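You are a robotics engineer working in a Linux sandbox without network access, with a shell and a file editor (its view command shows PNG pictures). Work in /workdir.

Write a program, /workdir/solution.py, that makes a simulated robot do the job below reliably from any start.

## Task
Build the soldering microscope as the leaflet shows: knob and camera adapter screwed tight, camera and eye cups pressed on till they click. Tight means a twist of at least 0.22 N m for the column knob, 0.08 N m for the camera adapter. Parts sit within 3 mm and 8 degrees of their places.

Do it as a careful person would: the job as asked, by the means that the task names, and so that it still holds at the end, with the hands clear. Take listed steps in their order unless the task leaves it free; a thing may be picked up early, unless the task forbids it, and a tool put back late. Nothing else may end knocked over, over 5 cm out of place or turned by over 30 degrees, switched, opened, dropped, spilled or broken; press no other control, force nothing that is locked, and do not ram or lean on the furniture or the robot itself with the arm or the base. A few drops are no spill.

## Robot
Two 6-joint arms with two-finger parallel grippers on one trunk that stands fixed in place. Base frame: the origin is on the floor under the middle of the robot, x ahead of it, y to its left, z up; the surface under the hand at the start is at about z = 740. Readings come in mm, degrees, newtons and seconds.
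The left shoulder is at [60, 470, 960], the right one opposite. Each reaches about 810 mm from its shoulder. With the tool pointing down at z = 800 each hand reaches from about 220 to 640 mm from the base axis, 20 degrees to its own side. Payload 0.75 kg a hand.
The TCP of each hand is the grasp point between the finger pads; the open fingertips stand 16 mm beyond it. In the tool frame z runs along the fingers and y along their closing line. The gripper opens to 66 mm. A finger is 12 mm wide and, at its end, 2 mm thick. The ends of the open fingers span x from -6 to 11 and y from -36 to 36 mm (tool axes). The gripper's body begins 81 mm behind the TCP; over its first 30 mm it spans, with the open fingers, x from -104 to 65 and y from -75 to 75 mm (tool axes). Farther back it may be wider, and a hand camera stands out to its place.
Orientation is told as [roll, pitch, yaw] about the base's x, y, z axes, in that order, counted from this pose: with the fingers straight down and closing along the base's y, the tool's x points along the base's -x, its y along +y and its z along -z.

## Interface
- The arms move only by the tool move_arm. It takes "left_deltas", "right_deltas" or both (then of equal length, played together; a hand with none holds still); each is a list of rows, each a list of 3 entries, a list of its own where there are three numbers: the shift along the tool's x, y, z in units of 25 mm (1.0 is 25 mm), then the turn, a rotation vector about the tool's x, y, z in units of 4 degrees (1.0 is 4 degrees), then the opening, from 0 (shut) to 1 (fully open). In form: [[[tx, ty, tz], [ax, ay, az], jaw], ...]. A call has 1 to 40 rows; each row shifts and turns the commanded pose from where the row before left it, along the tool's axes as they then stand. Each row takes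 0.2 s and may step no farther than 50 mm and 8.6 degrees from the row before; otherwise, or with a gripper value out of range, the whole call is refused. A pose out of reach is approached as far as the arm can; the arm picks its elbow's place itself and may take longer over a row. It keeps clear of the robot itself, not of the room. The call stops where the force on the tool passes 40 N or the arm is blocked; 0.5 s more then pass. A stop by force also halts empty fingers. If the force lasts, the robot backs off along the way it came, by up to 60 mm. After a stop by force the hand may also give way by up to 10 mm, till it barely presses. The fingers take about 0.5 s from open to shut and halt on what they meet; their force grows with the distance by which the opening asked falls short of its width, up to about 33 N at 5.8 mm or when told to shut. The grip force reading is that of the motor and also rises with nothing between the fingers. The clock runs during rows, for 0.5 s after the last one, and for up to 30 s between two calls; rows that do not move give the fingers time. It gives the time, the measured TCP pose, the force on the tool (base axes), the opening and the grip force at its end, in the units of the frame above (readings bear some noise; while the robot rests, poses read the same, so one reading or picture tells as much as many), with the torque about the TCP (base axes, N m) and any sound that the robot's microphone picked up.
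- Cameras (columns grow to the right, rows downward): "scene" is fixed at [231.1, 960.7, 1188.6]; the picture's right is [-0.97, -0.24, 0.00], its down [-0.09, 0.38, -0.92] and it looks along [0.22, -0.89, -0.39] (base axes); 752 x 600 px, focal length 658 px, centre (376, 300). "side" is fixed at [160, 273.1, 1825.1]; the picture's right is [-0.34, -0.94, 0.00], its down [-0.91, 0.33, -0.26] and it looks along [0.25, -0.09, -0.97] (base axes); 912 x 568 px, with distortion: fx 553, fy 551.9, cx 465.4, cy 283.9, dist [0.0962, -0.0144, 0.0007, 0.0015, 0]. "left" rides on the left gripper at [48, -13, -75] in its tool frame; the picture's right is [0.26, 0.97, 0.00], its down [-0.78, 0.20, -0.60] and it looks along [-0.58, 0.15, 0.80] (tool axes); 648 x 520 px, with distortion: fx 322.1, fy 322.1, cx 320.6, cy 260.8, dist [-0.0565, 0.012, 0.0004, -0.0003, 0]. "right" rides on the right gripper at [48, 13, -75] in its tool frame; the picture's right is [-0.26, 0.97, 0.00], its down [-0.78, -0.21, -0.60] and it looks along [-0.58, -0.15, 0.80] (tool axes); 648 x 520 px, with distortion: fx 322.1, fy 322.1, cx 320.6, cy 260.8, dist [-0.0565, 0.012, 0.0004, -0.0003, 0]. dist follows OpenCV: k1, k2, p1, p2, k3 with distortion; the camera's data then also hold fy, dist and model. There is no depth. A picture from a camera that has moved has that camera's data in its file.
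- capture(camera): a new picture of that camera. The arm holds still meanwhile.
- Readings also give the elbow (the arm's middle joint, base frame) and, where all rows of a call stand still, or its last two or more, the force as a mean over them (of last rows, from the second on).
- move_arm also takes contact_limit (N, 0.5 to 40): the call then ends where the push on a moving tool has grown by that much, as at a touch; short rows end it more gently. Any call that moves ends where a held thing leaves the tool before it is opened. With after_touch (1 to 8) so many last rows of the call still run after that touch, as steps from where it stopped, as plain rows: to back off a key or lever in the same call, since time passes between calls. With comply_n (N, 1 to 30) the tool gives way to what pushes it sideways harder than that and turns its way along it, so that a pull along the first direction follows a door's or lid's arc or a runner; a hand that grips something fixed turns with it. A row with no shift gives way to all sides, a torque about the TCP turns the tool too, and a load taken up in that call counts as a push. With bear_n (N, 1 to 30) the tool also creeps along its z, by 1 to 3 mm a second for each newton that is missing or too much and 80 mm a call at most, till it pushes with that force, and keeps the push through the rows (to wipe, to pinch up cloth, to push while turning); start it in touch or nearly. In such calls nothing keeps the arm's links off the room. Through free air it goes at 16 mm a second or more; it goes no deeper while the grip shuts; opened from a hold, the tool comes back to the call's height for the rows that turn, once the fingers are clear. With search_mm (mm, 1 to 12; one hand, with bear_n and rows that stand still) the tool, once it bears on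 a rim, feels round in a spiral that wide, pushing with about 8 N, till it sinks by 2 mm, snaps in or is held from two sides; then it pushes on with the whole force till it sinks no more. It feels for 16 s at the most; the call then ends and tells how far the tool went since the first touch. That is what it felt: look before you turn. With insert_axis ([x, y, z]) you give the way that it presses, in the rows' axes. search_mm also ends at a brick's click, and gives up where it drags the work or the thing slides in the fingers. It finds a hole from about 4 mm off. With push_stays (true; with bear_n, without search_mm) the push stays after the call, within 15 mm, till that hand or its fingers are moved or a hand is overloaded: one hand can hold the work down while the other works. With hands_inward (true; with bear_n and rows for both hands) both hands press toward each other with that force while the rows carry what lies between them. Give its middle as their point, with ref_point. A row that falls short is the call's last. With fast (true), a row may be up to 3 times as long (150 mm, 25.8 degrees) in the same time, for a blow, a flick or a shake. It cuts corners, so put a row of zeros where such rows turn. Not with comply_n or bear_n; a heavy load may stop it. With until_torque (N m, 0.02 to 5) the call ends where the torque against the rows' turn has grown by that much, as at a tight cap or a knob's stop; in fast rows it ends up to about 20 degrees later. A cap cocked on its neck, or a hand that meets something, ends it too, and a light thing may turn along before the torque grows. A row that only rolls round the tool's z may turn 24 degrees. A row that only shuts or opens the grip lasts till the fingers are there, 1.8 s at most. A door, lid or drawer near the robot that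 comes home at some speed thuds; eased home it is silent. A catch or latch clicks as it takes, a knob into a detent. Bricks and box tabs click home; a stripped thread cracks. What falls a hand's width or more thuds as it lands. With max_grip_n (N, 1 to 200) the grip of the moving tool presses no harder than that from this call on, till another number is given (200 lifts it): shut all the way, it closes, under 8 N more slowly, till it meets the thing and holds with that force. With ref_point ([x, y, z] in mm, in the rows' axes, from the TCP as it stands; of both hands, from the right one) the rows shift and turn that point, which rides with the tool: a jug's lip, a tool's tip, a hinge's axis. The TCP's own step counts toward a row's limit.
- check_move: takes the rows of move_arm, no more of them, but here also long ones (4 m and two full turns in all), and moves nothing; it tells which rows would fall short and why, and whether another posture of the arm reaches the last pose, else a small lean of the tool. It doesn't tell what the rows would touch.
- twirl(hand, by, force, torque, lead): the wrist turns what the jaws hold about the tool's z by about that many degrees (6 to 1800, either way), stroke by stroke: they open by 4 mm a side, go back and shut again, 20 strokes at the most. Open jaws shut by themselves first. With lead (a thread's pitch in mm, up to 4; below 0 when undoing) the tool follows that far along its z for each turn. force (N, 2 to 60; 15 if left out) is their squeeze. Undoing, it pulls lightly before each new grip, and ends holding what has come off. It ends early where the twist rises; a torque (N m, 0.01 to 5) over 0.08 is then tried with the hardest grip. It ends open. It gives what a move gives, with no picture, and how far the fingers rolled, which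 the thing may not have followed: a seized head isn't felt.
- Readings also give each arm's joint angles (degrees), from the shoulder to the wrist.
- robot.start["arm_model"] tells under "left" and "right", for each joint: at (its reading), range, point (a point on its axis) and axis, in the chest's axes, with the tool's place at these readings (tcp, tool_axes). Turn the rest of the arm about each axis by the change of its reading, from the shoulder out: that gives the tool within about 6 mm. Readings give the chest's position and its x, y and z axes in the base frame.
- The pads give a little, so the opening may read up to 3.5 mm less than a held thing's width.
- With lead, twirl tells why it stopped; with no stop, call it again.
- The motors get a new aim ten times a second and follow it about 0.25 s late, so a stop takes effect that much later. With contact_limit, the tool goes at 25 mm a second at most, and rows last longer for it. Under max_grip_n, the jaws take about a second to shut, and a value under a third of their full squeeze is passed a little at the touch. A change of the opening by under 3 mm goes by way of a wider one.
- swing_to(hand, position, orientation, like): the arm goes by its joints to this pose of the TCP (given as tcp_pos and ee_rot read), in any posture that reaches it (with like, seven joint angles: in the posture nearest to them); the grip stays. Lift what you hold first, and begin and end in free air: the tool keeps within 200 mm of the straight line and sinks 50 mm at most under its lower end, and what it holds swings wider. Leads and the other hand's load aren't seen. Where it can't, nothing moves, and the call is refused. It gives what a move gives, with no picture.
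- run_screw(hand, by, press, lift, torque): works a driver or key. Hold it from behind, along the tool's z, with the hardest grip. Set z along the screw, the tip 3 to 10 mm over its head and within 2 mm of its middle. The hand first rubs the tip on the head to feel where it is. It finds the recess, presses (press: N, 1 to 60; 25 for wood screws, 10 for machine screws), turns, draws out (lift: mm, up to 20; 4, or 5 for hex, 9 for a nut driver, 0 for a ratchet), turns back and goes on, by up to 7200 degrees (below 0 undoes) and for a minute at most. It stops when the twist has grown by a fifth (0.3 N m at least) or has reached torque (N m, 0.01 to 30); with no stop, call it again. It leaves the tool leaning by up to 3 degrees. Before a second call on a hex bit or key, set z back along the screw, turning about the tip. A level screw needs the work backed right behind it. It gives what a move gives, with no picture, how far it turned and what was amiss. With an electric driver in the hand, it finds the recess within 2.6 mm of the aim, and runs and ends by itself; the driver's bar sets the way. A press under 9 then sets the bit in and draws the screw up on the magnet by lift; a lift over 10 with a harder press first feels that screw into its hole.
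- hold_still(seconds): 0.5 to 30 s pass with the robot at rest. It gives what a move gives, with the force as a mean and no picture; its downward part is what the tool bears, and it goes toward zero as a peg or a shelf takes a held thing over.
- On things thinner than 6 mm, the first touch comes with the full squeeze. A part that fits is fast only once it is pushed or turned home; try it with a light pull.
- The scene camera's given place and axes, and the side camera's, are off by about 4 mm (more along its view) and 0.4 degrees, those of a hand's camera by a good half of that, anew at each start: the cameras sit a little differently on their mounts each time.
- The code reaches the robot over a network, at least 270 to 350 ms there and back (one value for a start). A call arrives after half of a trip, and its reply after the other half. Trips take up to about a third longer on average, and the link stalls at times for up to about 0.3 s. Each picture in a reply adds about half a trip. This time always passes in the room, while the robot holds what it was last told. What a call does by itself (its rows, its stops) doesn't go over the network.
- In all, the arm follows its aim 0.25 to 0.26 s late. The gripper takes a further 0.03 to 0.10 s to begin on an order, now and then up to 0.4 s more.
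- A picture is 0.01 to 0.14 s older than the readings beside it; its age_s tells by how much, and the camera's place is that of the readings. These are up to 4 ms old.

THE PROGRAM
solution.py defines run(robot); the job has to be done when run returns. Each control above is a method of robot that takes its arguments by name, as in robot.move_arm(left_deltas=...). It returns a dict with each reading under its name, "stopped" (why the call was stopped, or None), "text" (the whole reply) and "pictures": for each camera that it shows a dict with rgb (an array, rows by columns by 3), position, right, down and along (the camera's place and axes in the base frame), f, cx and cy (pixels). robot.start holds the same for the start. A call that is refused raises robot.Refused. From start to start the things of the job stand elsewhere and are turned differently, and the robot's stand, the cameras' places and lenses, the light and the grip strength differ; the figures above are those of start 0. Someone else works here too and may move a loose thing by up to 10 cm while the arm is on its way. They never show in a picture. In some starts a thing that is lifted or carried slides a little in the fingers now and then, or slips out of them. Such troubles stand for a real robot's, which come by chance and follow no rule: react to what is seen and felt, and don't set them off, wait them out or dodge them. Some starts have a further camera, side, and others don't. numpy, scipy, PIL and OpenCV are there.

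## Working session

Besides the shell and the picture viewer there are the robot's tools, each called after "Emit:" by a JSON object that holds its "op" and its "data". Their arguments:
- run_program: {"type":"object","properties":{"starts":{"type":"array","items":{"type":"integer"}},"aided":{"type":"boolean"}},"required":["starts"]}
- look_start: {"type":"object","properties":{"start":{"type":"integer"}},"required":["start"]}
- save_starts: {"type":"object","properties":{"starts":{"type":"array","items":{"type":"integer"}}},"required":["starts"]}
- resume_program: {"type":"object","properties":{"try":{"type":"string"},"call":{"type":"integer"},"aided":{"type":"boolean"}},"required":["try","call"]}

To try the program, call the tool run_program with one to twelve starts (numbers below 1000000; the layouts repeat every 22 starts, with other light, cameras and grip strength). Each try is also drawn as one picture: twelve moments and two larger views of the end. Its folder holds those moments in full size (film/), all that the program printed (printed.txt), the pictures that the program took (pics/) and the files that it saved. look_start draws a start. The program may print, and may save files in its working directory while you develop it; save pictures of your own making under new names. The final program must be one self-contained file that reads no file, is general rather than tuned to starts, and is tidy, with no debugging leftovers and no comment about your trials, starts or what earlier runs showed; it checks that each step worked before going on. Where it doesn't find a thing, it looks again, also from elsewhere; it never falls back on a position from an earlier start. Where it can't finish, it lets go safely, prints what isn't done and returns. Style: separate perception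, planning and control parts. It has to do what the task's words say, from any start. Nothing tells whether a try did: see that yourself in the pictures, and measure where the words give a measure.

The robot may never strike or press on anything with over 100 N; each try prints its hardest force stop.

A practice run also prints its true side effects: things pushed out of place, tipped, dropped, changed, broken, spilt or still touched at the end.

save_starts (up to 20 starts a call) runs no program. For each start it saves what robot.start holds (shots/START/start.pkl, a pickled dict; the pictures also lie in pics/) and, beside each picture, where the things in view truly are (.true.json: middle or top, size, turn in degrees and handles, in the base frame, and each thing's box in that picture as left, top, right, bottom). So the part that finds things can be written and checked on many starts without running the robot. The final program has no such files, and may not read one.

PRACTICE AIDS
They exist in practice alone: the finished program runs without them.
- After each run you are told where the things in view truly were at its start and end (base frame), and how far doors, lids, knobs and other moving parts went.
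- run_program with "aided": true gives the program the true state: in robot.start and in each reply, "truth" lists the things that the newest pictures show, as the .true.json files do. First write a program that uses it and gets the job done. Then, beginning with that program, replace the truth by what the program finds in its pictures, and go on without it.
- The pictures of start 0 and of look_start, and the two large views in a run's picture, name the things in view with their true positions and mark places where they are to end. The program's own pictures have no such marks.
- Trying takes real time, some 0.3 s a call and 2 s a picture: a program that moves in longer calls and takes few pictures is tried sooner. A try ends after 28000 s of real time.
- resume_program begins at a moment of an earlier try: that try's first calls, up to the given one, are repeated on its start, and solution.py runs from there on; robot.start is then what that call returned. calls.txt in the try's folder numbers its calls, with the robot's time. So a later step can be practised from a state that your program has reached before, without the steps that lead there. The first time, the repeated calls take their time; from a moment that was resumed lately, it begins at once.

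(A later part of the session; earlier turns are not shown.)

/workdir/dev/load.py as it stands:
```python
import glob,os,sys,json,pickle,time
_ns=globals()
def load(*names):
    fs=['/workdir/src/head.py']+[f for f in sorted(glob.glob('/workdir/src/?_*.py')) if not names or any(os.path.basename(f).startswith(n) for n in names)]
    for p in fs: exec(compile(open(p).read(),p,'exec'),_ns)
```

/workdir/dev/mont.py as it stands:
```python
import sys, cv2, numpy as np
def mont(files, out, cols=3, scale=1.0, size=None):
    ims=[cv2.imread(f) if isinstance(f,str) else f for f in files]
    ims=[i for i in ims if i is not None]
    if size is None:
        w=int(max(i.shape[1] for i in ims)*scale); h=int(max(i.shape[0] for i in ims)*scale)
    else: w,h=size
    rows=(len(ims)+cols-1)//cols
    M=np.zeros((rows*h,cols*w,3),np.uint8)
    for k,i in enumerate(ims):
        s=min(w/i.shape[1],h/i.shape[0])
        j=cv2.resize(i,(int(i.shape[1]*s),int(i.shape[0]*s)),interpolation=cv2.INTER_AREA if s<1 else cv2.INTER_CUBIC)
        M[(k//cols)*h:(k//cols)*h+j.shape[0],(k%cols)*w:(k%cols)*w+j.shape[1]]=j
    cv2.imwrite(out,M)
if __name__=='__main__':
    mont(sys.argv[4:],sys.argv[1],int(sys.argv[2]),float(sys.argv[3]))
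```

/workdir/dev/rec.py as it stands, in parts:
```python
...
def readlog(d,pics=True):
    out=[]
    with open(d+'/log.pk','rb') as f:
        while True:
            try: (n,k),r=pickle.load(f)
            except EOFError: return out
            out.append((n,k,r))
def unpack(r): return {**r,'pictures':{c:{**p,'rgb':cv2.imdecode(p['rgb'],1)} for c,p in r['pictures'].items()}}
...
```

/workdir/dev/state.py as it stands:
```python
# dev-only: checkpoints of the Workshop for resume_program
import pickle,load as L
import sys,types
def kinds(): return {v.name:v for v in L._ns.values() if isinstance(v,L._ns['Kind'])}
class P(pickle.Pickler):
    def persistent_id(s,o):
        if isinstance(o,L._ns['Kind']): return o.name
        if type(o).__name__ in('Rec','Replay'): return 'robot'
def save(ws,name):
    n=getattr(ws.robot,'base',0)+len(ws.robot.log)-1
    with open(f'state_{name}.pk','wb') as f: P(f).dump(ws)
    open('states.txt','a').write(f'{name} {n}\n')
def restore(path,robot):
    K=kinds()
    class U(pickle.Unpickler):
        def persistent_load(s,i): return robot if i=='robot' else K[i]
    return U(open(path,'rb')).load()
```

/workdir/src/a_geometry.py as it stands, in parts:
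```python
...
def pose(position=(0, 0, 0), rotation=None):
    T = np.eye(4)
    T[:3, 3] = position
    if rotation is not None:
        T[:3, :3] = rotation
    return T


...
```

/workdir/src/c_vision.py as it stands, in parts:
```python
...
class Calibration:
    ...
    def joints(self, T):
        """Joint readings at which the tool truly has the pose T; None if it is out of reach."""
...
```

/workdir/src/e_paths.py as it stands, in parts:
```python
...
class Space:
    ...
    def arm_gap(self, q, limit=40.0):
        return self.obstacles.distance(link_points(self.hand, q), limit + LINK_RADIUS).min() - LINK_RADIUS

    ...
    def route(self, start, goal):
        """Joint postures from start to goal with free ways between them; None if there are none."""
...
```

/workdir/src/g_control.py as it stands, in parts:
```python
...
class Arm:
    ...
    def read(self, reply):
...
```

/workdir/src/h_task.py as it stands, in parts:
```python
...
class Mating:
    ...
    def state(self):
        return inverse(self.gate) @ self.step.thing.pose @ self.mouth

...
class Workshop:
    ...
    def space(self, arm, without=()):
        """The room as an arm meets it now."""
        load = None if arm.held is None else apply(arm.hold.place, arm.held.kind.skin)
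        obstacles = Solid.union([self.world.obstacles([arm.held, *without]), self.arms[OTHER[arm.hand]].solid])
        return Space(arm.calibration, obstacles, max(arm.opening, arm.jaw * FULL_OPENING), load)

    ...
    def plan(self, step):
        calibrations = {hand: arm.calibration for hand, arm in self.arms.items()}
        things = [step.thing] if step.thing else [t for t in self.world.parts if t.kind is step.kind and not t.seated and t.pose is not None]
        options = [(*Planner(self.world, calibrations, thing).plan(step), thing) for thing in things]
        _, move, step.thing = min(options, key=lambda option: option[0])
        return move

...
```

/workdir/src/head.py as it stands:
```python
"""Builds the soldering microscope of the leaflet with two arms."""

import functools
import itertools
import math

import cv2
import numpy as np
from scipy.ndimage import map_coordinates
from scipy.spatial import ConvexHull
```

```bash
cd /workdir; for s in 9 7; do echo "#### $s"; grep -A60 'spot lamp' runs/020_start$s/notes.txt | cut -c1-170 | head -48; done; cat dev/v.py
```

```text
#### 9
178 == spot lamp left True 40.0
182 far [55/70 bg 50/55]
184 first (2.5 -1.2 2.2 -0.2 -0.4 -0.1)
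185 near [94/115 bg 28/30]
186 in (0.8 0.4 -0.2 0.3 -0.2 -0.3)
187 shut 25.6 23.3
189 held [83/108 bg 31/32] (0.5 -0.5 0.3 -1.5 1.5 3.6)
191 above [85/118 bg 119/119] (13.0 9.2 21.7) h 35.7 (3.8 -13.0 -2.0) F (-1.5 1.4 2.0) 
193 hover (-1.1 -2.3 17.7) h 31.7 (-0.3 0.1 0.1) F (-3.4 4.3 3.4) 
195 look [77/110 bg 133/133 | 36/83 bg 379/434] (-3.5 -3.6 17.7) h 31.7 (-1.5 2.6 -0.1) F (-3.4 4.3 3.4) 
196 hover (0.2 -0.1 5.2) h 19.2 (-0.2 0.3 -0.1) F (-2.7 3.8 2.3) 
198 look [73/112 bg 113/114 | 26/77 bg 324/362] (1.7 0.6 5.4) h 19.4 (0.5 -0.9 0.0) F (-2.7 3.8 2.3) 
199 try (0.0 -0.0) (-1.4 -4.5 2.7) h 16.7 (-0.4 0.6 0.4) F (-4.4 5.4 8.2) 
200 try (0.0 0.0) (-0.9 -0.7 2.5) h 16.5 (-0.5 0.7 0.2) F (-5.1 6.7 8.0) 
202 look [85/115 bg 111/112 | 22/72 bg 310/355] (0.2 -0.2 2.4) h 16.4 (0.1 -0.6 0.0) F (-5.1 6.7 8.0) 
203 try (-0.1 0.0) (-0.5 -0.7 2.4) h 16.4 (-0.3 0.8 0.4) F (-3.7 4.7 7.2) 
204 try (0.2 0.2) (-1.0 0.0 2.5) h 16.5 (-0.3 0.9 0.3) F (-4.0 4.3 7.0) 
205 try (-0.2 -0.3) (-0.1 -1.1 2.3) h 16.3 (-0.1 0.8 0.5) F (-5.7 6.7 8.8) 
207 look [87/120 bg 120/120 | 24/72 bg 320/359] (-0.3 -1.3 2.0) h 16.0 (-0.2 0.6 0.4) F (-5.7 6.7 8.8) 
208 try (-0.2 0.0) (0.1 -0.5 2.2) h 16.2 (-0.0 0.7 0.3) F (-5.4 6.8 8.5) 
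209 try (-0.8 -0.1) (-2.6 0.9 2.6) h 16.6 (-0.4 0.7 0.2) F (-4.3 4.6 7.0) 
210 try (-0.5 -0.3) (-0.0 -0.6 2.2) h 16.2 (-0.4 0.7 0.3) F (-5.3 6.6 8.7) 
212 look [87/118 bg 120/121 | 22/77 bg 314/357] (-0.3 -0.9 2.4) h 16.4 (-0.8 1.0 0.3) F (-5.3 6.6 8.7) 
213 try (-0.3 -0.2) (0.1 0.2 2.4) h 16.4 (-0.2 0.7 0.2) F (-4.9 6.2 7.0) 
214 try (0.2 0.6) (-1.1 -0.1 2.3) h 16.3 (-0.4 0.8 0.3) F (-5.0 6.7 8.4) 
215 try (-0.1 0.8) (0.3 0.5 2.3) h 16.3 (-0.6 0.5 0.2) F (-2.9 3.9 6.0) 
217 look [88/119 bg 119/119 | 26/77 bg 303/349] (0.4 1.1 2.3) h 16.3 (-0.0 0.4 0.1) F (-2.9 3.9 6.0) 
218 try (-0.4 0.2) (-1.3 1.0 2.6) h 16.6 (-0.2 0.7 0.3) F (-4.9 6.7 8.4) 
218 SETBACK the spot lamp does not go in
#### 7
174 == spot lamp left True 30.0
177 far [90/111 bg 386/411]
179 first (2.0 1.0 -0.9 -0.0 0.2 0.0)
180 near [196/239 bg 149/149]
181 in (-1.1 -0.8 -0.4 -0.1 -0.1 0.1)
182 shut 25.6 23.2
184 held [212/260 bg 130/134] (0.5 -0.2 -0.4 -4.3 0.5 -7.9)
186 above [188/260 bg 388/415] (1.9 0.2 31.3) h 45.3 (0.2 1.1 -1.9) F (1.8 -1.0 1.9) 
188 hover (-1.0 1.5 14.6) h 28.6 (-0.0 -0.1 0.0) F (-1.0 0.1 2.6) 
190 look [195/260 bg 398/426 | 66/83 bg 504/573] (-0.3 2.1 15.0) h 29.0 (0.3 -1.0 0.1) F (-1.0 0.1 2.6) 
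191 hover (-1.2 -0.7 4.9) h 18.9 (-0.4 0.2 0.1) F (1.5 -1.3 2.0) 
193 look [202/260 bg 378/421 | 60/83 bg 520/567] (-1.2 -0.7 4.8) h 18.8 (-0.6 0.3 1.1) F (1.5 -1.3 2.0) 
194 try (0.0 -0.0) (-0.9 0.0 -1.3) h 12.7 (0.1 0.2 0.0) F (-1.5 2.1 8.0) 
195 try (0.0 0.0) (0.2 0.3 -4.4) h 9.6 (0.1 0.2 0.2) F (0.7 0.2 1.5) 
197 in [196/260 bg 333/385 | 69/84 bg 471/533] (0.3 0.2 -4.2) h 9.8 (0.1 -0.0 0.4) F (0.7 0.2 1.5) 
198 slid (-0.4 -0.1 -13.5) h 0.5 (0.0 -0.2 0.2) F (-7.8 8.2 1.5) 
199 pressed (-0.6 -0.2 -13.9) h 0.1 (-0.1 0.2 0.0) F (-1.0 1.1 13.0) 
201 look [206/260 bg 324/374 | 68/80 bg 428/470] (-0.5 -0.3 -13.9) h 0.1 (-0.0 0.2 0.0) F (-1.0 1.1 13.0) 
206 left [222/238 bg 372/430 | 117/131 bg 504/568] (-0.4 -0.2 -13.7) h 0.3 (0.0 0.0 1.1) F (7.3 -7.1 -3.4) 
206 == spot lamp left True 40.0
206 SETBACK the right arm finds no free way
from c import *
# v.py run call call ... : montage of the pictures taken at these calls (overlay if there is one)
d='/workdir/runs/'+sys.argv[1]; Lg=None; ims=[]; opts=[a for a in sys.argv[2:] if a[0]=='-']
for a in [a for a in sys.argv[2:] if a[0]!='-']:
    f=f'{d}/ov/{a}.jpg'
    if os.path.exists(f) and '-r' not in opts: im=cv2.imread(f)
    else:
        if Lg is None: Lg=readlog(d); base=int(open(d+'/base.txt').read().split()[0]) if os.path.exists(d+'/base.txt') else 0
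        im=list(unpack(Lg[int(a)-base][2])['pictures'].values())[0]['rgb'][...,::-1].copy()
    if '-z' in opts: im=cv2.resize(im[90:400,130:510],None,fx=1.7,fy=1.7,interpolation=cv2.INTER_CUBIC)
    if '-g' in opts: im=(255*(im/255.)**.6).astype(np.uint8)
    cv2.putText(im,a,(8,28),0,.9,(0,0,255),2); ims.append(im)
n=len(ims); cols=1 if n==1 else 2 if n in(2,4) else 3 if n<10 else 4
mont(ims,'/workdir/view/a.png',cols,1 if n<5 else .7 if n<10 else .55)
```

```bash
cd /workdir; python3 dev/v.py 020_start34 121 124 128 131 134 135 137 138 149
```

```text
(no output)
```

View /workdir/view/a.png

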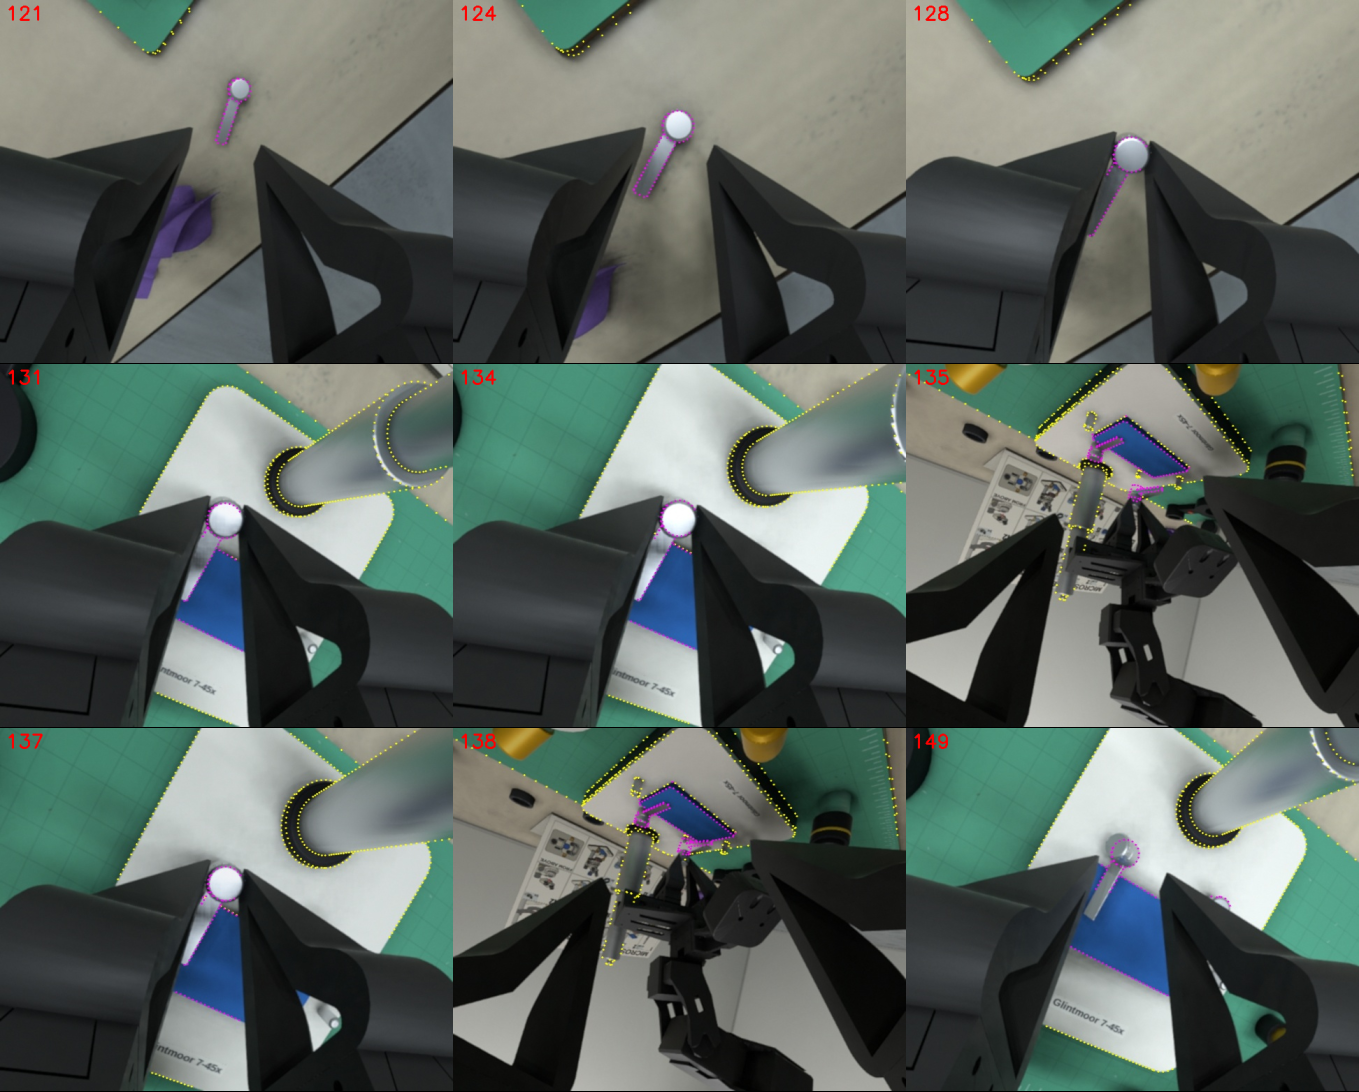

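```bash
cd /workdir; cat > dev/z.py <<'E'
from c import *
# z.py run:call:cx:cy:half ... : zoomed raw crops
ims=[]; cache={}
for a in sys.argv[1:]:
    if a[0]=='-': continue
    run,call,cx,cy,h=a.split(':'); d='/workdir/runs/'+run; cx,cy,h=int(cx),int(cy),int(h)
    if d not in cache: cache[d]=readlog(d)
    base=int(open(d+'/base.txt').read().split()[0]) if os.path.exists(d+'/base.txt') else 0
    im=list(unpack(cache[d][int(call)-base][2])['pictures'].values())[0]['rgb'][...,::-1].copy()
    im=cv2.copyMakeBorder(im,200,200,200,200,0)[cy-h+200:cy+h+200,cx-h+200:cx+h+200]
    im=cv2.resize(im,(440,440),interpolation=cv2.INTER_CUBIC)
    if '-g' in sys.argv: im=(255*(im/255.)**.6).astype(np.uint8)
    cv2.putText(im,call,(8,28),0,.9,(0,0,255),2); ims.append(im)
mont(ims,'/workdir/view/a.png',3,1)
E
python3 dev/z.py 020_start34:124:320:190:55 020_start34:128:320:230:55 020_start34:131:320:230:55 020_start34:149:305:195:55 020_start34:98:320:250:90 020_start34:94:320:190:70; ls -la --time-style=full-iso runs/020_start7 | awk '{print $7,$9}'
```

```text
 
02:55:08.534397211 .
02:40:24.114366730 ..
00:00:00.000000000 calls.txt
02:55:08.490397210 film
00:00:00.000000000 film.png
02:54:47.090396472 log.pk
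02:54:50.302396583 notes.txt
02:54:49.398396552 ov
02:54:47.010938598 pics
02:40:25.178110575 printed.txt
02:40:23.904368585 solution.py
02:46:13.253087219 state_0done.pk
02:44:35.362375389 state_0held.pk
02:45:11.694376641 state_0hover.pk
02:45:27.068685151 state_0in.pk
02:49:03.014446663 state_1done.pk
02:46:55.329076188 state_1held.pk
02:47:33.465235509 state_1hover.pk
02:48:24.110383273 state_1in.pk
02:52:30.097394855 state_2done.pk
02:50:46.736152982 state_2held.pk
02:51:28.483703027 state_2hover.pk
02:51:49.456452736 state_2in.pk
02:54:49.406396552 state_3done.pk
02:53:08.903588160 state_3held.pk
02:53:46.730327664 state_3hover.pk
02:54:06.556316820 state_3in.pk
02:43:56.954374065 state_stock.pk
02:54:49.406396552 states.txt
```

View /workdir/view/a.png

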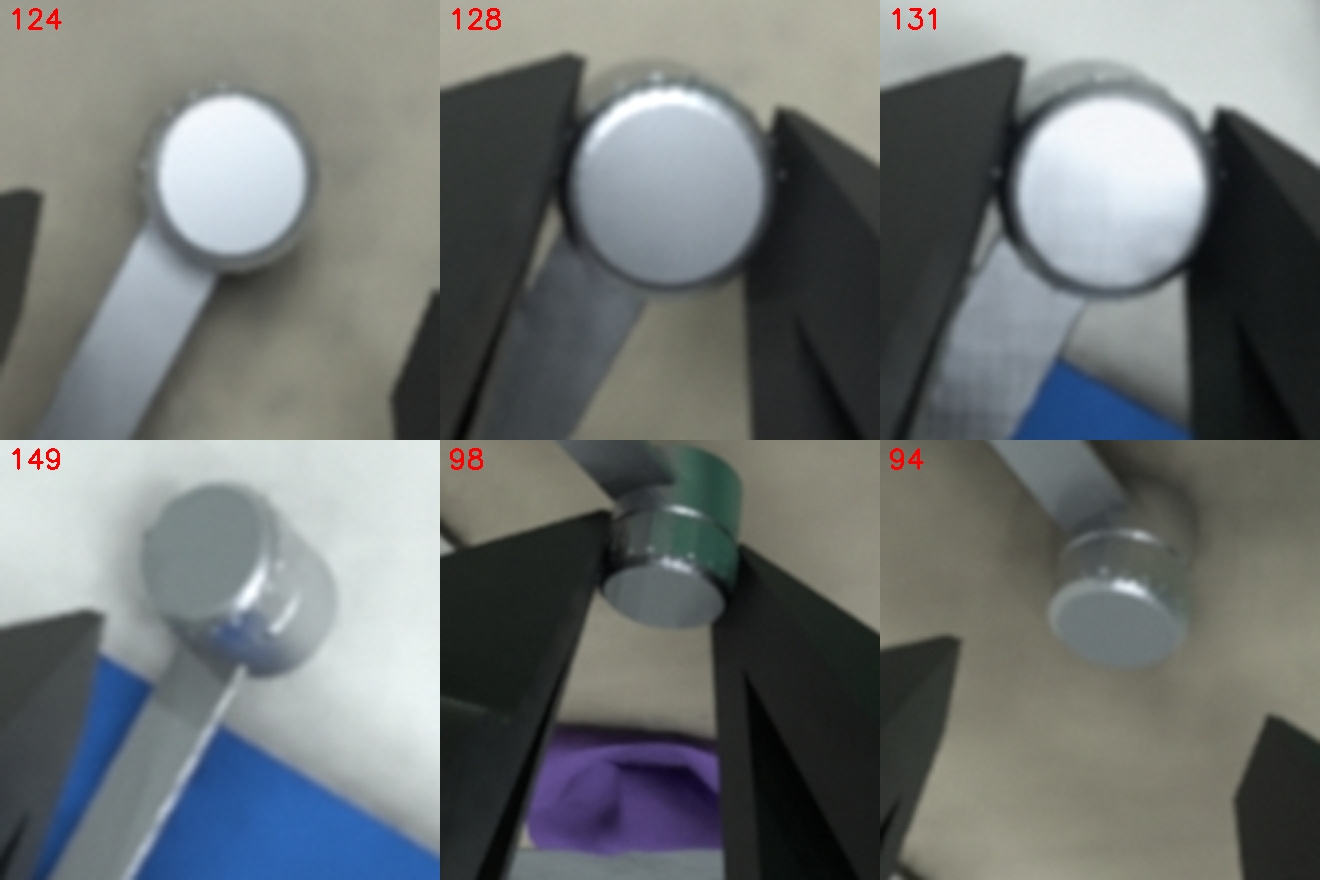

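```bash
cd /workdir; cat dev/rec.py; head -5 runs/020_start7/calls.txt | cut -c1-200; tail -3 runs/020_start7/calls.txt | cut -c1-200; ls -la --time-style=full-iso runs/020_start7/pics | awk '{print $7,$9}' | grep png | sed -n '30,60p' | tr '\n' ' '; cat src/a_geometry.py | sed -n '75,290p'
```

```text
# dev-only: records calls, replays them offline
import pickle,time,glob,json,cv2,numpy as np,os
class Rec:
    current=None
    def __init__(s,robot,base=0): Rec.current=s; s.base=base; s._r=robot; s.start=robot.start; s.Refused=robot.Refused; s.log=[('start',{},s._strip(robot.start),0)]; s.t=0
    def _strip(s,r):
        o={k:v for k,v in r.items() if k!='pictures'}
        o['pictures']={c:{**p,'rgb':cv2.imencode('.png',np.asarray(p['rgb']),[cv2.IMWRITE_PNG_COMPRESSION,1])[1]} for c,p in (r.get('pictures') or {}).items()}
        with open('log.pk','ab') as f: pickle.dump((getattr(s,'_last',('start',{})),o),f)
        return None
    def __getattr__(s,n):
        f=getattr(s._r,n)
        def g(**k):
            t=time.time(); r=f(**k); s.t+=time.time()-t; s._last=(n,k); s.log.append((n,time.time()-t,s._strip(r))); return r
        return g
def readlog(d,pics=True):
    out=[]
    with open(d+'/log.pk','rb') as f:
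        while True:
            try: (n,k),r=pickle.load(f)
            except EOFError: return out
            out.append((n,k,r))
def unpack(r): return {**r,'pictures':{c:{**p,'rgb':cv2.imdecode(p['rgb'],1)} for c,p in r['pictures'].items()}}
class End(BaseException): pass
class Replay:
    class Refused(Exception): pass
    def __init__(s,d,i=0): s.L=readlog(d); s.start=unpack(s.L[0][2]); s.i=i
    def __getattr__(s,n):
        def g(**k):
            j=s.i+1
            if n=='capture':
                while j<len(s.L) and s.L[j][0]!='capture': j+=1
            elif j<len(s.L) and s.L[j][0]=='capture': return unpack([l for l in s.L[:j] if l[0]!='capture'][-1][2])
            if j>=len(s.L): raise End()
            s.i=j; return unpack(s.L[j][2])
        return g
1 5.0 s move_arm
2 8.9 s move_arm
3 9.2 s capture
4 14.2 s move_arm
5 14.5 s capture
204 565.3 s move_arm
205 565.6 s capture
206 566.3 s capture
00:00:00.000000000 070_right.png 00:00:00.000000000 072_right.png 00:00:00.000000000 075_right.png 00:00:00.000000000 079_left.png 00:00:00.000000000 083_left.png 00:00:00.000000000 087_left.png 00:00:00.000000000 090_left.png 00:00:00.000000000 094_left.png 00:00:00.000000000 095_right.png 00:00:00.000000000 097_left.png 00:00:00.000000000 098_right.png 00:00:00.000000000 101_left.png 00:00:00.000000000 102_right.png 00:00:00.000000000 104_left.png 00:00:00.000000000 105_right.png 00:00:00.000000000 110_left.png 00:00:00.000000000 111_right.png 00:00:00.000000000 115_left.png 00:00:00.000000000 119_left.png 00:00:00.000000000 123_left.png 00:00:00.000000000 126_left.png 00:00:00.000000000 129_left.png 00:00:00.000000000 130_right.png 00:00:00.000000000 133_left.png 00:00:00.000000000 134_right.png 00:00:00.000000000 137_left.png 00:00:00.000000000 138_right.png 00:00:00.000000000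 142_left.png 00:00:00.000000000 143_right.png 00:00:00.000000000 146_left.png 00:00:00.000000000 147_right.png     return pose(T[:3, 3] + offset, T[:3, :3])


def nudged(T, twist):
    """T shifted by twist[:3] (mm) and turned about its origin by twist[3:] (degrees), base axes."""
    return pose(T[:3, 3] + twist[:3], rot_vec(twist[3:6]) @ T[:3, :3])


def twist_between(A, B):
    """The twist that nudges pose A to pose B."""
    return np.r_[B[:3, 3] - A[:3, 3], vec_of(B[:3, :3] @ A[:3, :3].T)]


def turned_about(T, point, rotation):
    return pose(point + rotation @ (T[:3, 3] - point), rotation @ T[:3, :3])


def yaw_of(T):
    return math.degrees(math.atan2(T[1, 0] - T[0, 1], T[0, 0] + T[1, 1]))


def tube(r, z0, z1, colour, bore=0.0, at=(0, 0, 0), turn=None, top=None):
    """A cylinder or tube along z of a frame placed by `at` and `turn`."""
    frame = pose(at, turn) @ pose((0, 0, (z0 + z1) / 2))
    return [(False, frame, (r, bore, (z1 - z0) / 2), colour, top or colour)]


def box(x, y, z, colour, at=(0, 0, 0), turn=None, top=None):
    """A box that spans the ranges x, y and z of a frame placed by `at` and `turn`."""
    spans = np.array([x, y, z], float)
    frame = pose(at, turn) @ pose(spans.mean(1))
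    return [(True, frame, np.abs(spans[:, 1] - spans[:, 0]) / 2, colour, top or colour)]


def slab(x, y, z, r, colour, top=None):
    """A box whose upright edges are rounded."""
    pieces = box((x[0] + r, x[1] - r), y, z, colour, top=top)
    pieces += box(x, (y[0] + r, y[1] - r), z, colour, top=top)
    for cx in (x[0] + r, x[1] - r):
        for cy in (y[0] + r, y[1] - r):
            pieces += tube(r, z[0], z[1], colour, at=(cx, cy, 0), top=top)
    return pieces


class Solid:
    """A union of boxes and tubes, with the colours of their sides and tops."""

    def __init__(self, is_box, frames, sizes, sides, tops):
        self.is_box, self.frames, self.sizes = is_box, frames, sizes
        self.sides, self.tops = sides, tops
        self.half = np.where(is_box[:, None], sizes, sizes[:, [0, 0, 2]])
        self.reach = np.where(is_box, np.linalg.norm(sizes, axis=1), np.hypot(sizes[:, 0], sizes[:, 2]))

    @staticmethod
    def of(pieces):
        columns = list(zip(*pieces))
        return Solid(np.array(columns[0], bool), *(np.array(c, float) for c in columns[1:]))

    @staticmethod
    def union(solids):
        return Solid(*(np.concatenate(c) for c in zip(*(s.columns() for s in solids))))

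    def columns(self):
        return self.is_box, self.frames, self.sizes, self.sides, self.tops

    def __len__(self):
        return len(self.is_box)

    def placed(self, T):
        return Solid(self.is_box, T @ self.frames, self.sizes, self.sides, self.tops)

    def subset(self, keep):
        return Solid(*(c[keep] for c in self.columns()))

    def bounding_planes(self):
        """For each piece, the planes of the box round it."""
        normals = np.concatenate([self.frames[:, :3, :3], -self.frames[:, :3, :3]], 2).transpose(0, 2, 1)
        offsets = -np.einsum("mpi,mi->mp", normals, self.frames[:, :3, 3]) - np.tile(self.half, 2)
        return list(np.concatenate([normals, offsets[..., None]], 2))

    def local(self, points):
        """Points in the frame of each piece: (pieces, points, 3)."""
        return (points[None] - self.frames[:, None, :3, 3]) @ self.frames[:, :3, :3]

    def piece_distances(self, points):
        """Signed distance of each point from each piece: (pieces, points)."""
        p = np.abs(self.local(points))
        gap = p - self.sizes[:, None]
        round_ = ~self.is_box
        radius = np.hypot(p[round_, :, 0], p[round_, :, 1])
        bore = self.sizes[round_, 1:2]
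        gap[round_, :, 0] = radius - self.sizes[round_, 0:1]
        gap[round_, :, 1] = np.where(bore > 0, bore - radius, -1e3)
        outside = np.maximum(gap, 0)
        return np.sqrt(np.einsum("mnk,mnk->mn", outside, outside)) + np.minimum(gap.max(2), 0)

    def distance(self, points, limit=60.0):
        """Signed distance of each point from the solid, cut off at limit."""
        low, high = points.min(0), points.max(0)
        extent = np.einsum("mij,mj->mi", np.abs(self.frames[:, :3, :3]), self.half) + limit
        centres = self.frames[:, :3, 3]
        near = ((centres + extent > low) & (centres - extent < high)).all(1)
        if not near.any():
            return np.full(len(points), limit)
        return np.minimum(self.subset(near).piece_distances(points).min(0), limit)

    def cast(self, origin, rays):
        """First hit of unit rays: depth (inf for none), piece and outward normal."""
        count = len(rays)
        depth, piece, normal = np.full(count, np.inf), np.full(count, -1), np.zeros((count, 3))
        towards = self.frames[:, :3, 3] - origin
        ahead = towards @ rays.T
        miss = (towards ** 2).sum(1)[:, None] - ahead ** 2
        m, n = np.nonzero((miss < self.reach[:, None] ** 2) & (ahead > -self.reach[:, None]))
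        if not len(m):
            return depth, piece, normal
        axes = self.frames[m, :3, :3]
        o = np.einsum("mi,mij->mj", -towards, self.frames[:, :3, :3])[m]
        d = np.einsum("ni,nij->nj", rays[n], axes)
        d[np.abs(d) < 1e-9] = 1e-9
        size, is_box = self.sizes[m], self.is_box[m]
        margin = size / np.abs(d)
        enter, leave = -o / d - margin, -o / d + margin
        a = d[:, 0] ** 2 + d[:, 1] ** 2
        middle = -(o[:, 0] * d[:, 0] + o[:, 1] * d[:, 1]) / a
        closest = o[:, 0] ** 2 + o[:, 1] ** 2 - a * middle ** 2
        outer = np.sqrt(np.maximum(size[:, 0] ** 2 - closest, 0) / a)
        inner = np.sqrt(np.maximum(size[:, 1] ** 2 - closest, 0) / a)
        enter[~is_box, :2] = (middle - outer)[~is_box, None]
        leave[~is_box, :2] = (middle + outer)[~is_box, None]
        face, t = enter.argmax(1), enter.max(1)
        in_bore = ~is_box & (np.abs(t - middle) < inner)
        t = np.where(in_bore, middle + inner, t)
        hit = np.nonzero((t < leave.min(1)) & (t > 1.0))[0]
        hit = hit[np.argsort(-t[hit])]
        chosen = np.full(count, -1)
        chosen[n[hit]] = hit
        seen = chosen >= 0
        k = chosen[seen]
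        local = -np.sign(d[k]) * np.eye(3)[face[k]]
        curved = ~is_box[k] & ((face[k] < 2) | in_bore[k])
        radial = unit((o[k] + d[k] * t[k, None]) * [1, 1, 0]) * np.where(in_bore[k], -1, 1)[:, None]
        local[curved] = radial[curved]
        depth[seen], piece[seen] = t[k], m[k]
        normal[seen] = np.einsum("nij,nj->ni", axes[k], local)
        return depth, piece, normal

    def outline(self, eye, spacings):
        """Points on the edges and, seen from eye, on the contours: piece, scaled place, tangent."""
        pieces, places, tangents = [], [], []

        def add(index, place, tangent):
            pieces.append(np.full(len(place), index))
            places.append(place)
            tangents.append(np.broadcast_to(tangent, place.shape))

        def along(half, spacing):
            count = int(np.clip(2 * half / spacing, 1, 60))
            return (np.arange(count) + 0.5) / count * 2 - 1

        eyes = self.local(np.asarray(eye)[None])[:, 0]
        for index, (is_box, size, spacing) in enumerate(zip(self.is_box, self.sizes, spacings)):
            if is_box:
                for axis in range(3):
                    if size[axis] < spacing / 2:
                        continue
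                    run = along(size[axis], spacing)
                    place = np.empty((4, len(run), 3))
                    place[:, :, axis] = run
                    place[:, :, (axis + 1) % 3] = [[1], [1], [-1], [-1]]
                    place[:, :, (axis + 2) % 3] = [[1], [-1], [1], [-1]]
                    add(index, place.reshape(-1, 3), np.eye(3)[axis])
                continue
            for share in (1.0, size[1] / size[0])[:1 + int(size[1] > 0)]:
                count = int(np.clip(2 * math.pi * size[0] * share / spacing, 10, 72))
                turn = np.arange(count) * (2 * math.pi / count)
                c, s = np.cos(turn), np.sin(turn)
                for end in (1.0, -1.0) if size[2] > 0.3 else (1.0,):
                    add(index, np.stack([c * share, s * share, 0 * c + end], 1), np.stack([-s, c, 0 * c], 1))
            distance = math.hypot(*eyes[index, :2])
            if distance > size[0] and size[2] > spacing / 3:
                run = along(size[2], spacing)
                for sign in (1, -1):
                    turn = math.atan2(eyes[index, 1], eyes[index, 0]) + sign * math.acos(size[0] / distance)
                    add(index, np.stack([0 * run + math.cos(turn), 0 * run + math.sin(turn), run], 1), UP)
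        return np.concatenate(pieces), np.concatenate(places), np.concatenate(tangents)

    def points_at(self, piece, place):
        frames = self.frames[piece]
        return np.einsum("nij,nj->ni", frames[:, :3, :3], place * self.half[piece]) + frames[:, :3, 3]

    def skin(self, spacing):
        """Points spread over the edges and flanks of the solid."""
        points = [self.points_at(*self.outline(eye, [spacing] * len(self))[:2])
                  for eye in ([900, 0, 0], [0, 900, 0], [640, 640, 0], [640, -640, 0])]
        points = np.concatenate(points)
        points = points[self.distance(points) > -0.3]
        return points[np.unique(np.round(points / (0.7 * spacing)), axis=0, return_index=True)[1]]


HANDS = ("left", "right")
SIDE = {"left": 1.0, "right": -1.0}
OTHER = {"left": "right", "right": "left"}
TOOL_DOWN = np.diag([-1.0, 1.0, -1.0])
UPPER_ARM, FOREARM, WRIST_TO_TCP = np.array([60.0, 0.0, 300.0]), 300.0, 199.7
JOINT_LOW = np.array([-175.0, -104.0, 2.0, -175.0, -105.0, -175.0])
JOINT_HIGH = np.array([175.0, 70.0, 178.0, 175.0, 126.0, 175.0])


def shoulder(hand):
    return np.array([60.0, 470.0 * SIDE[hand], 960.0])


def chain(hand, q):
    """Tool pose, a point on each joint's axis and each axis, at the joint angles q."""
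    s = -SIDE[hand]
```

```bash
cd /workdir; python3 dev/v.py 020_start9 185 189 191 197 198 217 -z
```

```text
(no output)
```

View /workdir/view/a.png

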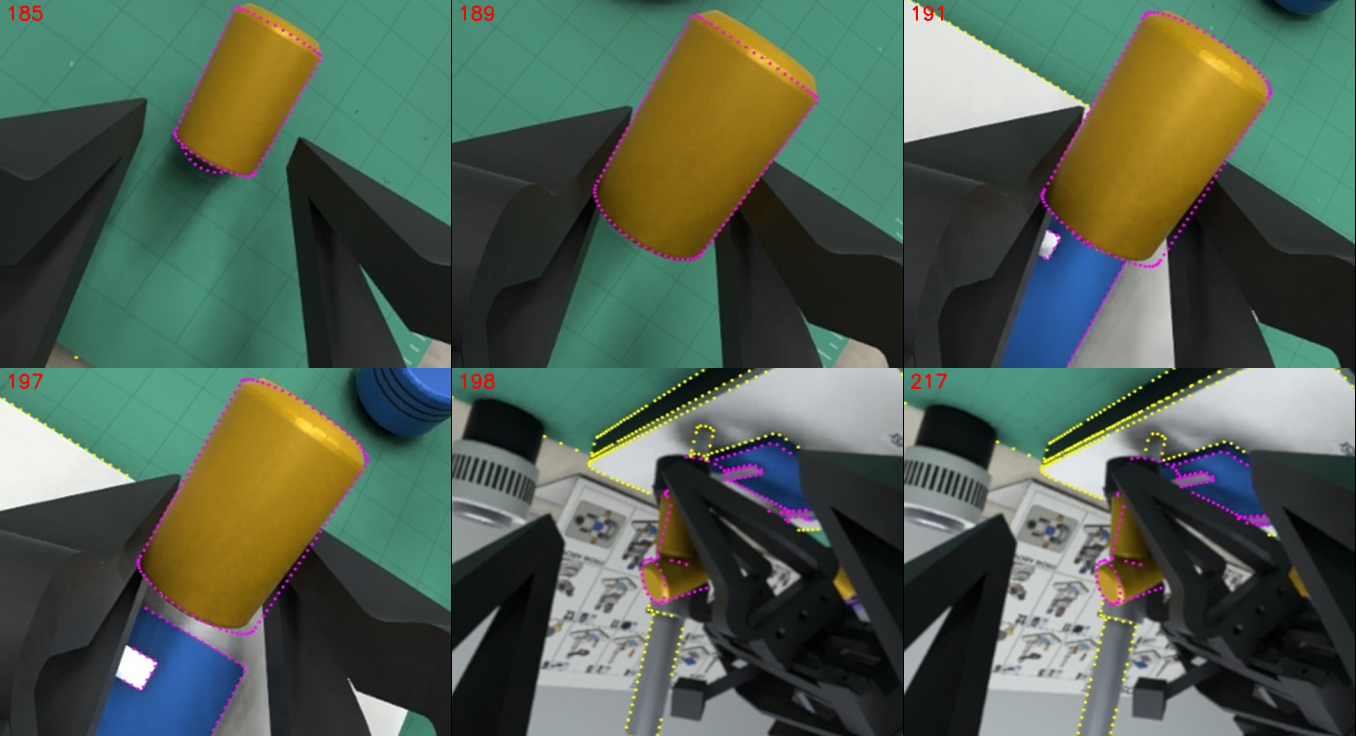

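```bash
cd /workdir; cat dev/ba.py | head -70; cat dev/load.py; sed -n '1,74p' src/a_geometry.py | grep -n '^def\|^[A-Z]' ; cat src/d_detect.py | grep -n '^def\|^class\|    def\|^[A-Z]'
```

```text
import sys; sys.path.insert(0,'/workdir/dev')
import load as L; L.load('a_','b_','c_'); globals().update({k:v for k,v in L._ns.items() if not k.startswith('_')})
import pm, copy
from scipy.spatial import ConvexHull
from mont import mont
import lib
NS=L._ns
def ldview(f):
    c=json.load(open(f[:-4]+'.json')); c['rgb']=cv2.imread(f)[...,::-1]
    v=View(c); v.name=f; v.read=v.pose.copy(); v.hand=f.split('_')[-1][:-4]
    if v.hand in HANDS:
        # crude finger blockers as cones from picture polygons
        polys=[[(0,165),(222,155),(220,190),(55,520),(0,520)],[(436,208),(418,238),(485,520),(648,520),(648,345)],[(595,80),(630,40),(648,40),(648,150),(625,150)]]
        v.polys=[np.array(p,float) if v.hand=='left' else np.array(p,float)*[-1,1]+[645,0] for p in polys]
    else: v.polys=[]
    return v
def setblock(v):
    v.blockers=[]
    for p in v.polys:
        c=p.mean(0); r=v.rays(c+(p-c)*1.08); pts=np.r_[v.eye+r*20,v.eye+r*30]; v.blockers.append(ConvexHull(pts).equations)
def table(T): return Solid.of(box((-200,500),(-640,600),(-20,0),pm.WOOD)).placed(T)
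class Scene:
    def __init__(s,P,bodies): s.P=dict(P); s.B=bodies; s.up()
    def up(s): s.M=pm.models(s.P,NS)
    def T(s,n): return s.B['mat' if n=='base' else n][1]
    def solid(s,n): return s.M[s.B[n][0]].placed(s.T(n))
    def edges(s,v,names,step=4):
        setblock(v); S={n:s.solid(n) for n in s.B}; S['table']=table(s.B['mat'][1]); out={}
        for n in names:
            c=S[n].frames[:,:3,3]
            if n not in('mat','base') and not v.inside(v.project(c),-40).any(): continue
            try: e=Edges(v,S[n],[S[k] for k in S if k!=n],step)
            except Exception as x: continue
            if len(e)>8: out[n]=e
        return out
def draw(v,E,crop=None,z=1,g=0.75,m=False):
    im=(255*(v.image[...,::-1]/255)**g).astype('uint8')
    x0,y0,x1,y1=crop if crop is not None else (0,0,*v.size)
    im=cv2.warpAffine(im,np.array([[z,0,-x0*z],[0,z,-y0*z]],float),(int((x1-x0)*z),int((y1-y0)*z)),flags=cv2.INTER_CUBIC)
    for n,e in E.items():
        for uv in e.uv: cv2.circle(im,tuple(((uv-[x0,y0])*z*8).astype(int).tolist()),7,(255,0,255),-1,cv2.LINE_AA,3)
    cv2.putText(im,v.name.split('/')[-1][:5],(3,13),0,0.45,(0,0,255))
    return im
class Cat(Edges):
    def __init__(s,es):
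        for k in('uv','normal','contrast','sure','points'): setattr(s,k,np.concatenate([getattr(e,k) for e in es]))
        idx=np.linspace(0,len(s.uv)-1,min(250,len(s.uv))).astype(int)
        for k in('uv','normal','contrast','sure','points'): setattr(s,k,getattr(s,k)[idx])
def coarse(sc,v,names,reach=36,rolls=(-6,-4,-2,0,2,4,6)):
    E=sc.edges(v,names)
    if not E: return
    c=Cat(list(E.values())); sh,roll=c.best_shift(v,reach,rolls); mid=c.uv.mean(0)
    a=v.rays((c.uv-mid)@rot_z(roll)[:2,:2].T+mid+sh); b=unit(c.points-v.eye)
    U,_,Vt=np.linalg.svd(b.T@a); R=U@np.diag([1,1,np.linalg.det(U@Vt)])@Vt
    v.pose=pose(v.eye,R@v.pose[:3,:3])
def adjust(sc,views,names,free={},params=(),reach=3,iters=2,camsig=(15,4),quiet=False,psig=5):
    # free: name -> sigma(6)
    for it in range(iters):
        iv={id(v):7*i for i,v in enumerate(views)}; n=7*len(views); ib={}
        for b in free: ib[b]=n; n+=6
        ip={k:n+i for i,k in enumerate(params)}; n+=len(params)
        Mp={k:pm.models({**sc.P,k:sc.P[k]+0.05},NS) for k in params}
        blocks=[]
        for v in views:
            v.stat={}
            for b,e in sc.edges(v,names).items():
                off,w,br=e.match(v,reach); g=e.gradient(v); cols=list(range(iv[id(v)],iv[id(v)]+7)); J=[-twist_rows(g,e.points,v.eye),-br[:,None]]
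                bb='mat' if b=='base' else b
                if bb in ib: cols+=list(range(ib[bb],ib[bb]+6)); J.append(twist_rows(g,e.points,sc.T(b)[:3,3]))
                for k in params:
import glob,os,sys,json,pickle,time
_ns=globals()
def load(*names):
    fs=['/workdir/src/head.py']+[f for f in sorted(glob.glob('/workdir/src/?_*.py')) if not names or any(os.path.basename(f).startswith(n) for n in names)]
    for p in fs: exec(compile(open(p).read(),p,'exec'),_ns)
5:UP = np.array([0.0, 0.0, 1.0])
8:def rot_x(deg):
13:def rot_y(deg):
18:def rot_z(deg):
23:def rot_vec(vector):
28:def vec_of(rotation):
33:def unit(v):
38:def norm(v):
42:def angle_between(a, b):
46:def wrap(deg, period=360.0):
50:def swing(a, b):
58:def pose(position=(0, 0, 0), rotation=None):
66:def inverse(T):
70:def apply(T, points):
74:def shifted(T, offset):
6:def is_green(colours):
11:def table_grid(spacing, z):
17:def find_mat(views):
38:GROUND, DARK, PALE, BLUISH, YELLOWISH, REDDISH, PURPLISH, ODD = PAINTS = range(8)
39:PAINT_OF = {GREEN: GROUND, WOOD: GROUND, BROWN: GROUND, BLACK: DARK, GLASS: DARK, NAVY: DARK, WHITE: PALE,
42:SHADES = ((GROUND, (4.76, -0.59, -0.44), (0.24, 0.06, 0.05)), (GROUND, (5.10, 0.03, 0.11), (0.22, 0.03, 0.022)),
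50:def paint_shares(colours):
60:def paints_hit(solid, piece, normal):
67:class Evidence:
73:    def __init__(self, view, world, without=()):
100:    def count_votes(self, first, last):
108:    def explain(self, solid, patterned=False):
126:    def cells(self, x, y, z):
133:    def cells_at(self, points):
137:    def weight(self, points):
142:class Looks:
148:    def __init__(self, kind, rest, count=90):
169:    def facing(self, directions):
174:def looks_of(kind):
178:def turns_about(axis, degrees):
184:class Guess:
187:    def __init__(self, looks, state, score=0.0, lift=0.0):
193:    def worth(self):
196:    def placements(self, states):
209:    def pose_in(self, mat):
213:    def rate(self, states, evidence, mat):
227:    def refine(self, evidence, mat, wander, first, rounds=7):
242:def is_level(thing, mat):
248:class Finder:
253:    def __init__(self, views, world, without=()):
258:    def near(self, place, radius):
265:    def best_views(self, thing, count):
270:    def volume(self, levels, columns=None):
286:    def accept(self, solid, patterned=False):
290:    def find_leaflet(self):
302:    def find_cloths(self):
316:    def first_guesses(self, kinds):
340:    def rate(self, guess, age):
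347:    def fit(self, guess):
355:    def find(self, things):
```

```bash
cd /workdir; cat > dev/o1.py <<'E'
from c import *
import time
# why no free way
for run,name in (('020_start34','2done'),('020_start35','2done'),('020_start7','3done')):
    w=state.restore(f'/workdir/runs/{run}/state_{name}.pk',None)
    print(run,{h:a.q.round(0) for h,a in w.arms.items()})
    for h,a in w.arms.items():
        sp=w.space(a); t=time.time(); r=sp.route(a.q,PARKED); print(h,'gap here',sp.gap(a.q),'parked gap',sp.gap(PARKED),r is not None,time.time()-t)
    step=[s for s in w.steps if s.kind is LAMP and (s.thing is None or not s.thing.seated)][0]
    t=time.time(); m=w.plan(step); print('plan',time.time()-t,m.hand,step.thing.pose[:3,3])
    a=w.arms[m.hand]; a.partner.q=PARKED; a.jaw=m.opening/66; a.opening=m.opening
    sp=w.space(a); q=a.calibration.joints(step.thing.pose@m.grip@pose(-45*UP)); print(q,sp.gap(q),sp.arm_gap(q),sp.route(a.q,q) is not None)
E
python3 dev/o1.py
```

```text
020_start34 {'left': array([ 63.,  50.,  61., -36.,  66., -90.]), 'right': array([ 73.,  11., 131., -92.,  30.,  91.])}
left gap here 29.552964315296187 parked gap 40.0 True 0.8467507362365723
right gap here 29.742923455693678 parked gap 40.0 True 0.5566294193267822
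plan 3.52657151222229 right [ 380.88 -169.09  749.06]
[29.55 56.6  57.43 24.73 98.14 33.48] 14.603730586289418 40.0 False
020_start35 {'left': array([ 31.,  53.,  72.,  78.,  51., -53.]), 'right': array([ 54.,  37., 100., -90.,  28., 119.])}
left gap here 20.953408656091668 parked gap 40.0 True 0.09006047248840332
right gap here 24.658805575506364 parked gap 40.0 True 0.6710405349731445
plan 1.017249584197998 right [413.6   30.55 749.35]
[ 66.61  44.5   81.8  -52.32  37.36 -89.3 ] 8.550578500305821 40.0 False
020_start7 {'left': array([ 46.,  46.,  69.,  22.,  41., -25.]), 'right': array([ 72.,  39., 103., -91.,  49.,  44.])}
left gap here 5.9651012160152215 parked gap 40.0 False 0.39525747299194336
right gap here 18.05457050326546 parked gap 40.0 False 0.30419254302978516
plan 0.5570452213287354 left [521.69 170.92 749.13]
[ 43.19  36.33  97.17 -57.7   37.61 107.83] 16.543588140300514 40.0 True
```

```bash
cd /workdir; cat src/head.py; sed -n '1,73p;285,345p' src/a_geometry.py
```

```text
"""Builds the soldering microscope of the leaflet with two arms."""

import functools
import itertools
import math

import cv2
import numpy as np
from scipy.ndimage import map_coordinates
from scipy.spatial import ConvexHull
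# ======================================================================================
# Geometry: poses, solids and the arm's kinematics
# ======================================================================================

UP = np.array([0.0, 0.0, 1.0])


def rot_x(deg):
    c, s = math.cos(math.radians(deg)), math.sin(math.radians(deg))
    return np.array([[1, 0, 0], [0, c, -s], [0, s, c]])


def rot_y(deg):
    c, s = math.cos(math.radians(deg)), math.sin(math.radians(deg))
    return np.array([[c, 0, s], [0, 1, 0], [-s, 0, c]])


def rot_z(deg):
    c, s = math.cos(math.radians(deg)), math.sin(math.radians(deg))
    return np.array([[c, -s, 0], [s, c, 0], [0, 0, 1]])


def rot_vec(vector):
    """Rotation matrix of a rotation vector in degrees."""
    return cv2.Rodrigues(np.radians(np.asarray(vector, float)))[0]


def vec_of(rotation):
    """Rotation vector in degrees of a rotation matrix."""
    return np.degrees(cv2.Rodrigues(np.ascontiguousarray(rotation, float))[0].ravel())


def unit(v):
    v = np.asarray(v, float)
    return v / np.maximum(np.linalg.norm(v, axis=-1, keepdims=True), 1e-12)


def norm(v):
    return float(np.linalg.norm(v))


def angle_between(a, b):
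    return math.degrees(math.acos(np.clip(unit(a) @ unit(b), -1, 1)))


def wrap(deg, period=360.0):
    return (deg + period / 2) % period - period / 2


def swing(a, b):
    """Smallest rotation that takes direction a to direction b."""
    axis = np.cross(a, b)
    if norm(axis) < 1e-9:
        axis = np.cross(a, [0.6, 0.8, 0.013])
    return rot_vec(unit(axis) * angle_between(a, b))


def pose(position=(0, 0, 0), rotation=None):
    T = np.eye(4)
    T[:3, 3] = position
    if rotation is not None:
        T[:3, :3] = rotation
    return T


def inverse(T):
    return pose(-T[:3, :3].T @ T[:3, 3], T[:3, :3].T)


def apply(T, points):
    return np.asarray(points, float) @ T[:3, :3].T + T[:3, 3]


    return np.array([60.0, 470.0 * SIDE[hand], 960.0])


def chain(hand, q):
    """Tool pose, a point on each joint's axis and each axis, at the joint angles q."""
    s = -SIDE[hand]
    base = rot_z(s * q[0])
    upper = base @ rot_y(q[1])
    fore = upper @ rot_y(q[2])
    rolled = fore @ rot_z(s * q[3])
    tool = rolled @ rot_y(q[4]) @ rot_z(s * q[5])
    root = shoulder(hand)
    elbow = root + upper @ UPPER_ARM
    wrist = elbow + fore[:, 2] * FOREARM
    points = np.array([root, root, elbow, wrist, wrist, wrist])
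    axes = np.array([s * UP, base[:, 1], base[:, 1], s * fore[:, 2], rolled[:, 1], s * tool[:, 2]])
    return pose(wrist + tool[:, 2] * WRIST_TO_TCP, tool), points, axes


def forward(hand, q):
    return chain(hand, q)[0]


def joints_for(hand, T):
    """Joint angles, elbow up and wrist bent forward, for one tool pose or many; NaN beyond the arm's length."""
    s, upper = -SIDE[hand], math.hypot(UPPER_ARM[0], UPPER_ARM[2])
    x, y, z = np.moveaxis(T[..., :3, 3] - T[..., :3, 2] * WRIST_TO_TCP - shoulder(hand), -1, 0)
    r = np.hypot(x, y)
    d = np.hypot(r, z)
    d = np.where((d > 120) & (d < upper + FOREARM), d, np.nan)
    azimuth, lean = np.arctan2(y, x), np.arctan2(r, z)
    lift = lean - np.arccos((upper ** 2 + d * d - FOREARM ** 2) / (2 * upper * d)) - math.atan2(UPPER_ARM[0], UPPER_ARM[2])
    pitch = lean + np.arccos((FOREARM ** 2 + d * d - upper ** 2) / (2 * FOREARM * d))
    ca, sa, cp, sp = (f(angle)[..., None] for angle in (azimuth, pitch) for f in (np.cos, np.sin))
    outward, across = ca * T[..., 0, :3] + sa * T[..., 1, :3], ca * T[..., 1, :3] - sa * T[..., 0, :3]
    under, along = cp * outward - sp * T[..., 2, :3], sp * outward + cp * T[..., 2, :3]
    return np.degrees(np.stack([s * azimuth, lift, pitch - lift, s * np.arctan2(across[..., 2], under[..., 2]),
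                                np.arccos(np.clip(along[..., 2], -1, 1)), s * np.arctan2(along[..., 1], -along[..., 0])], -1))
```

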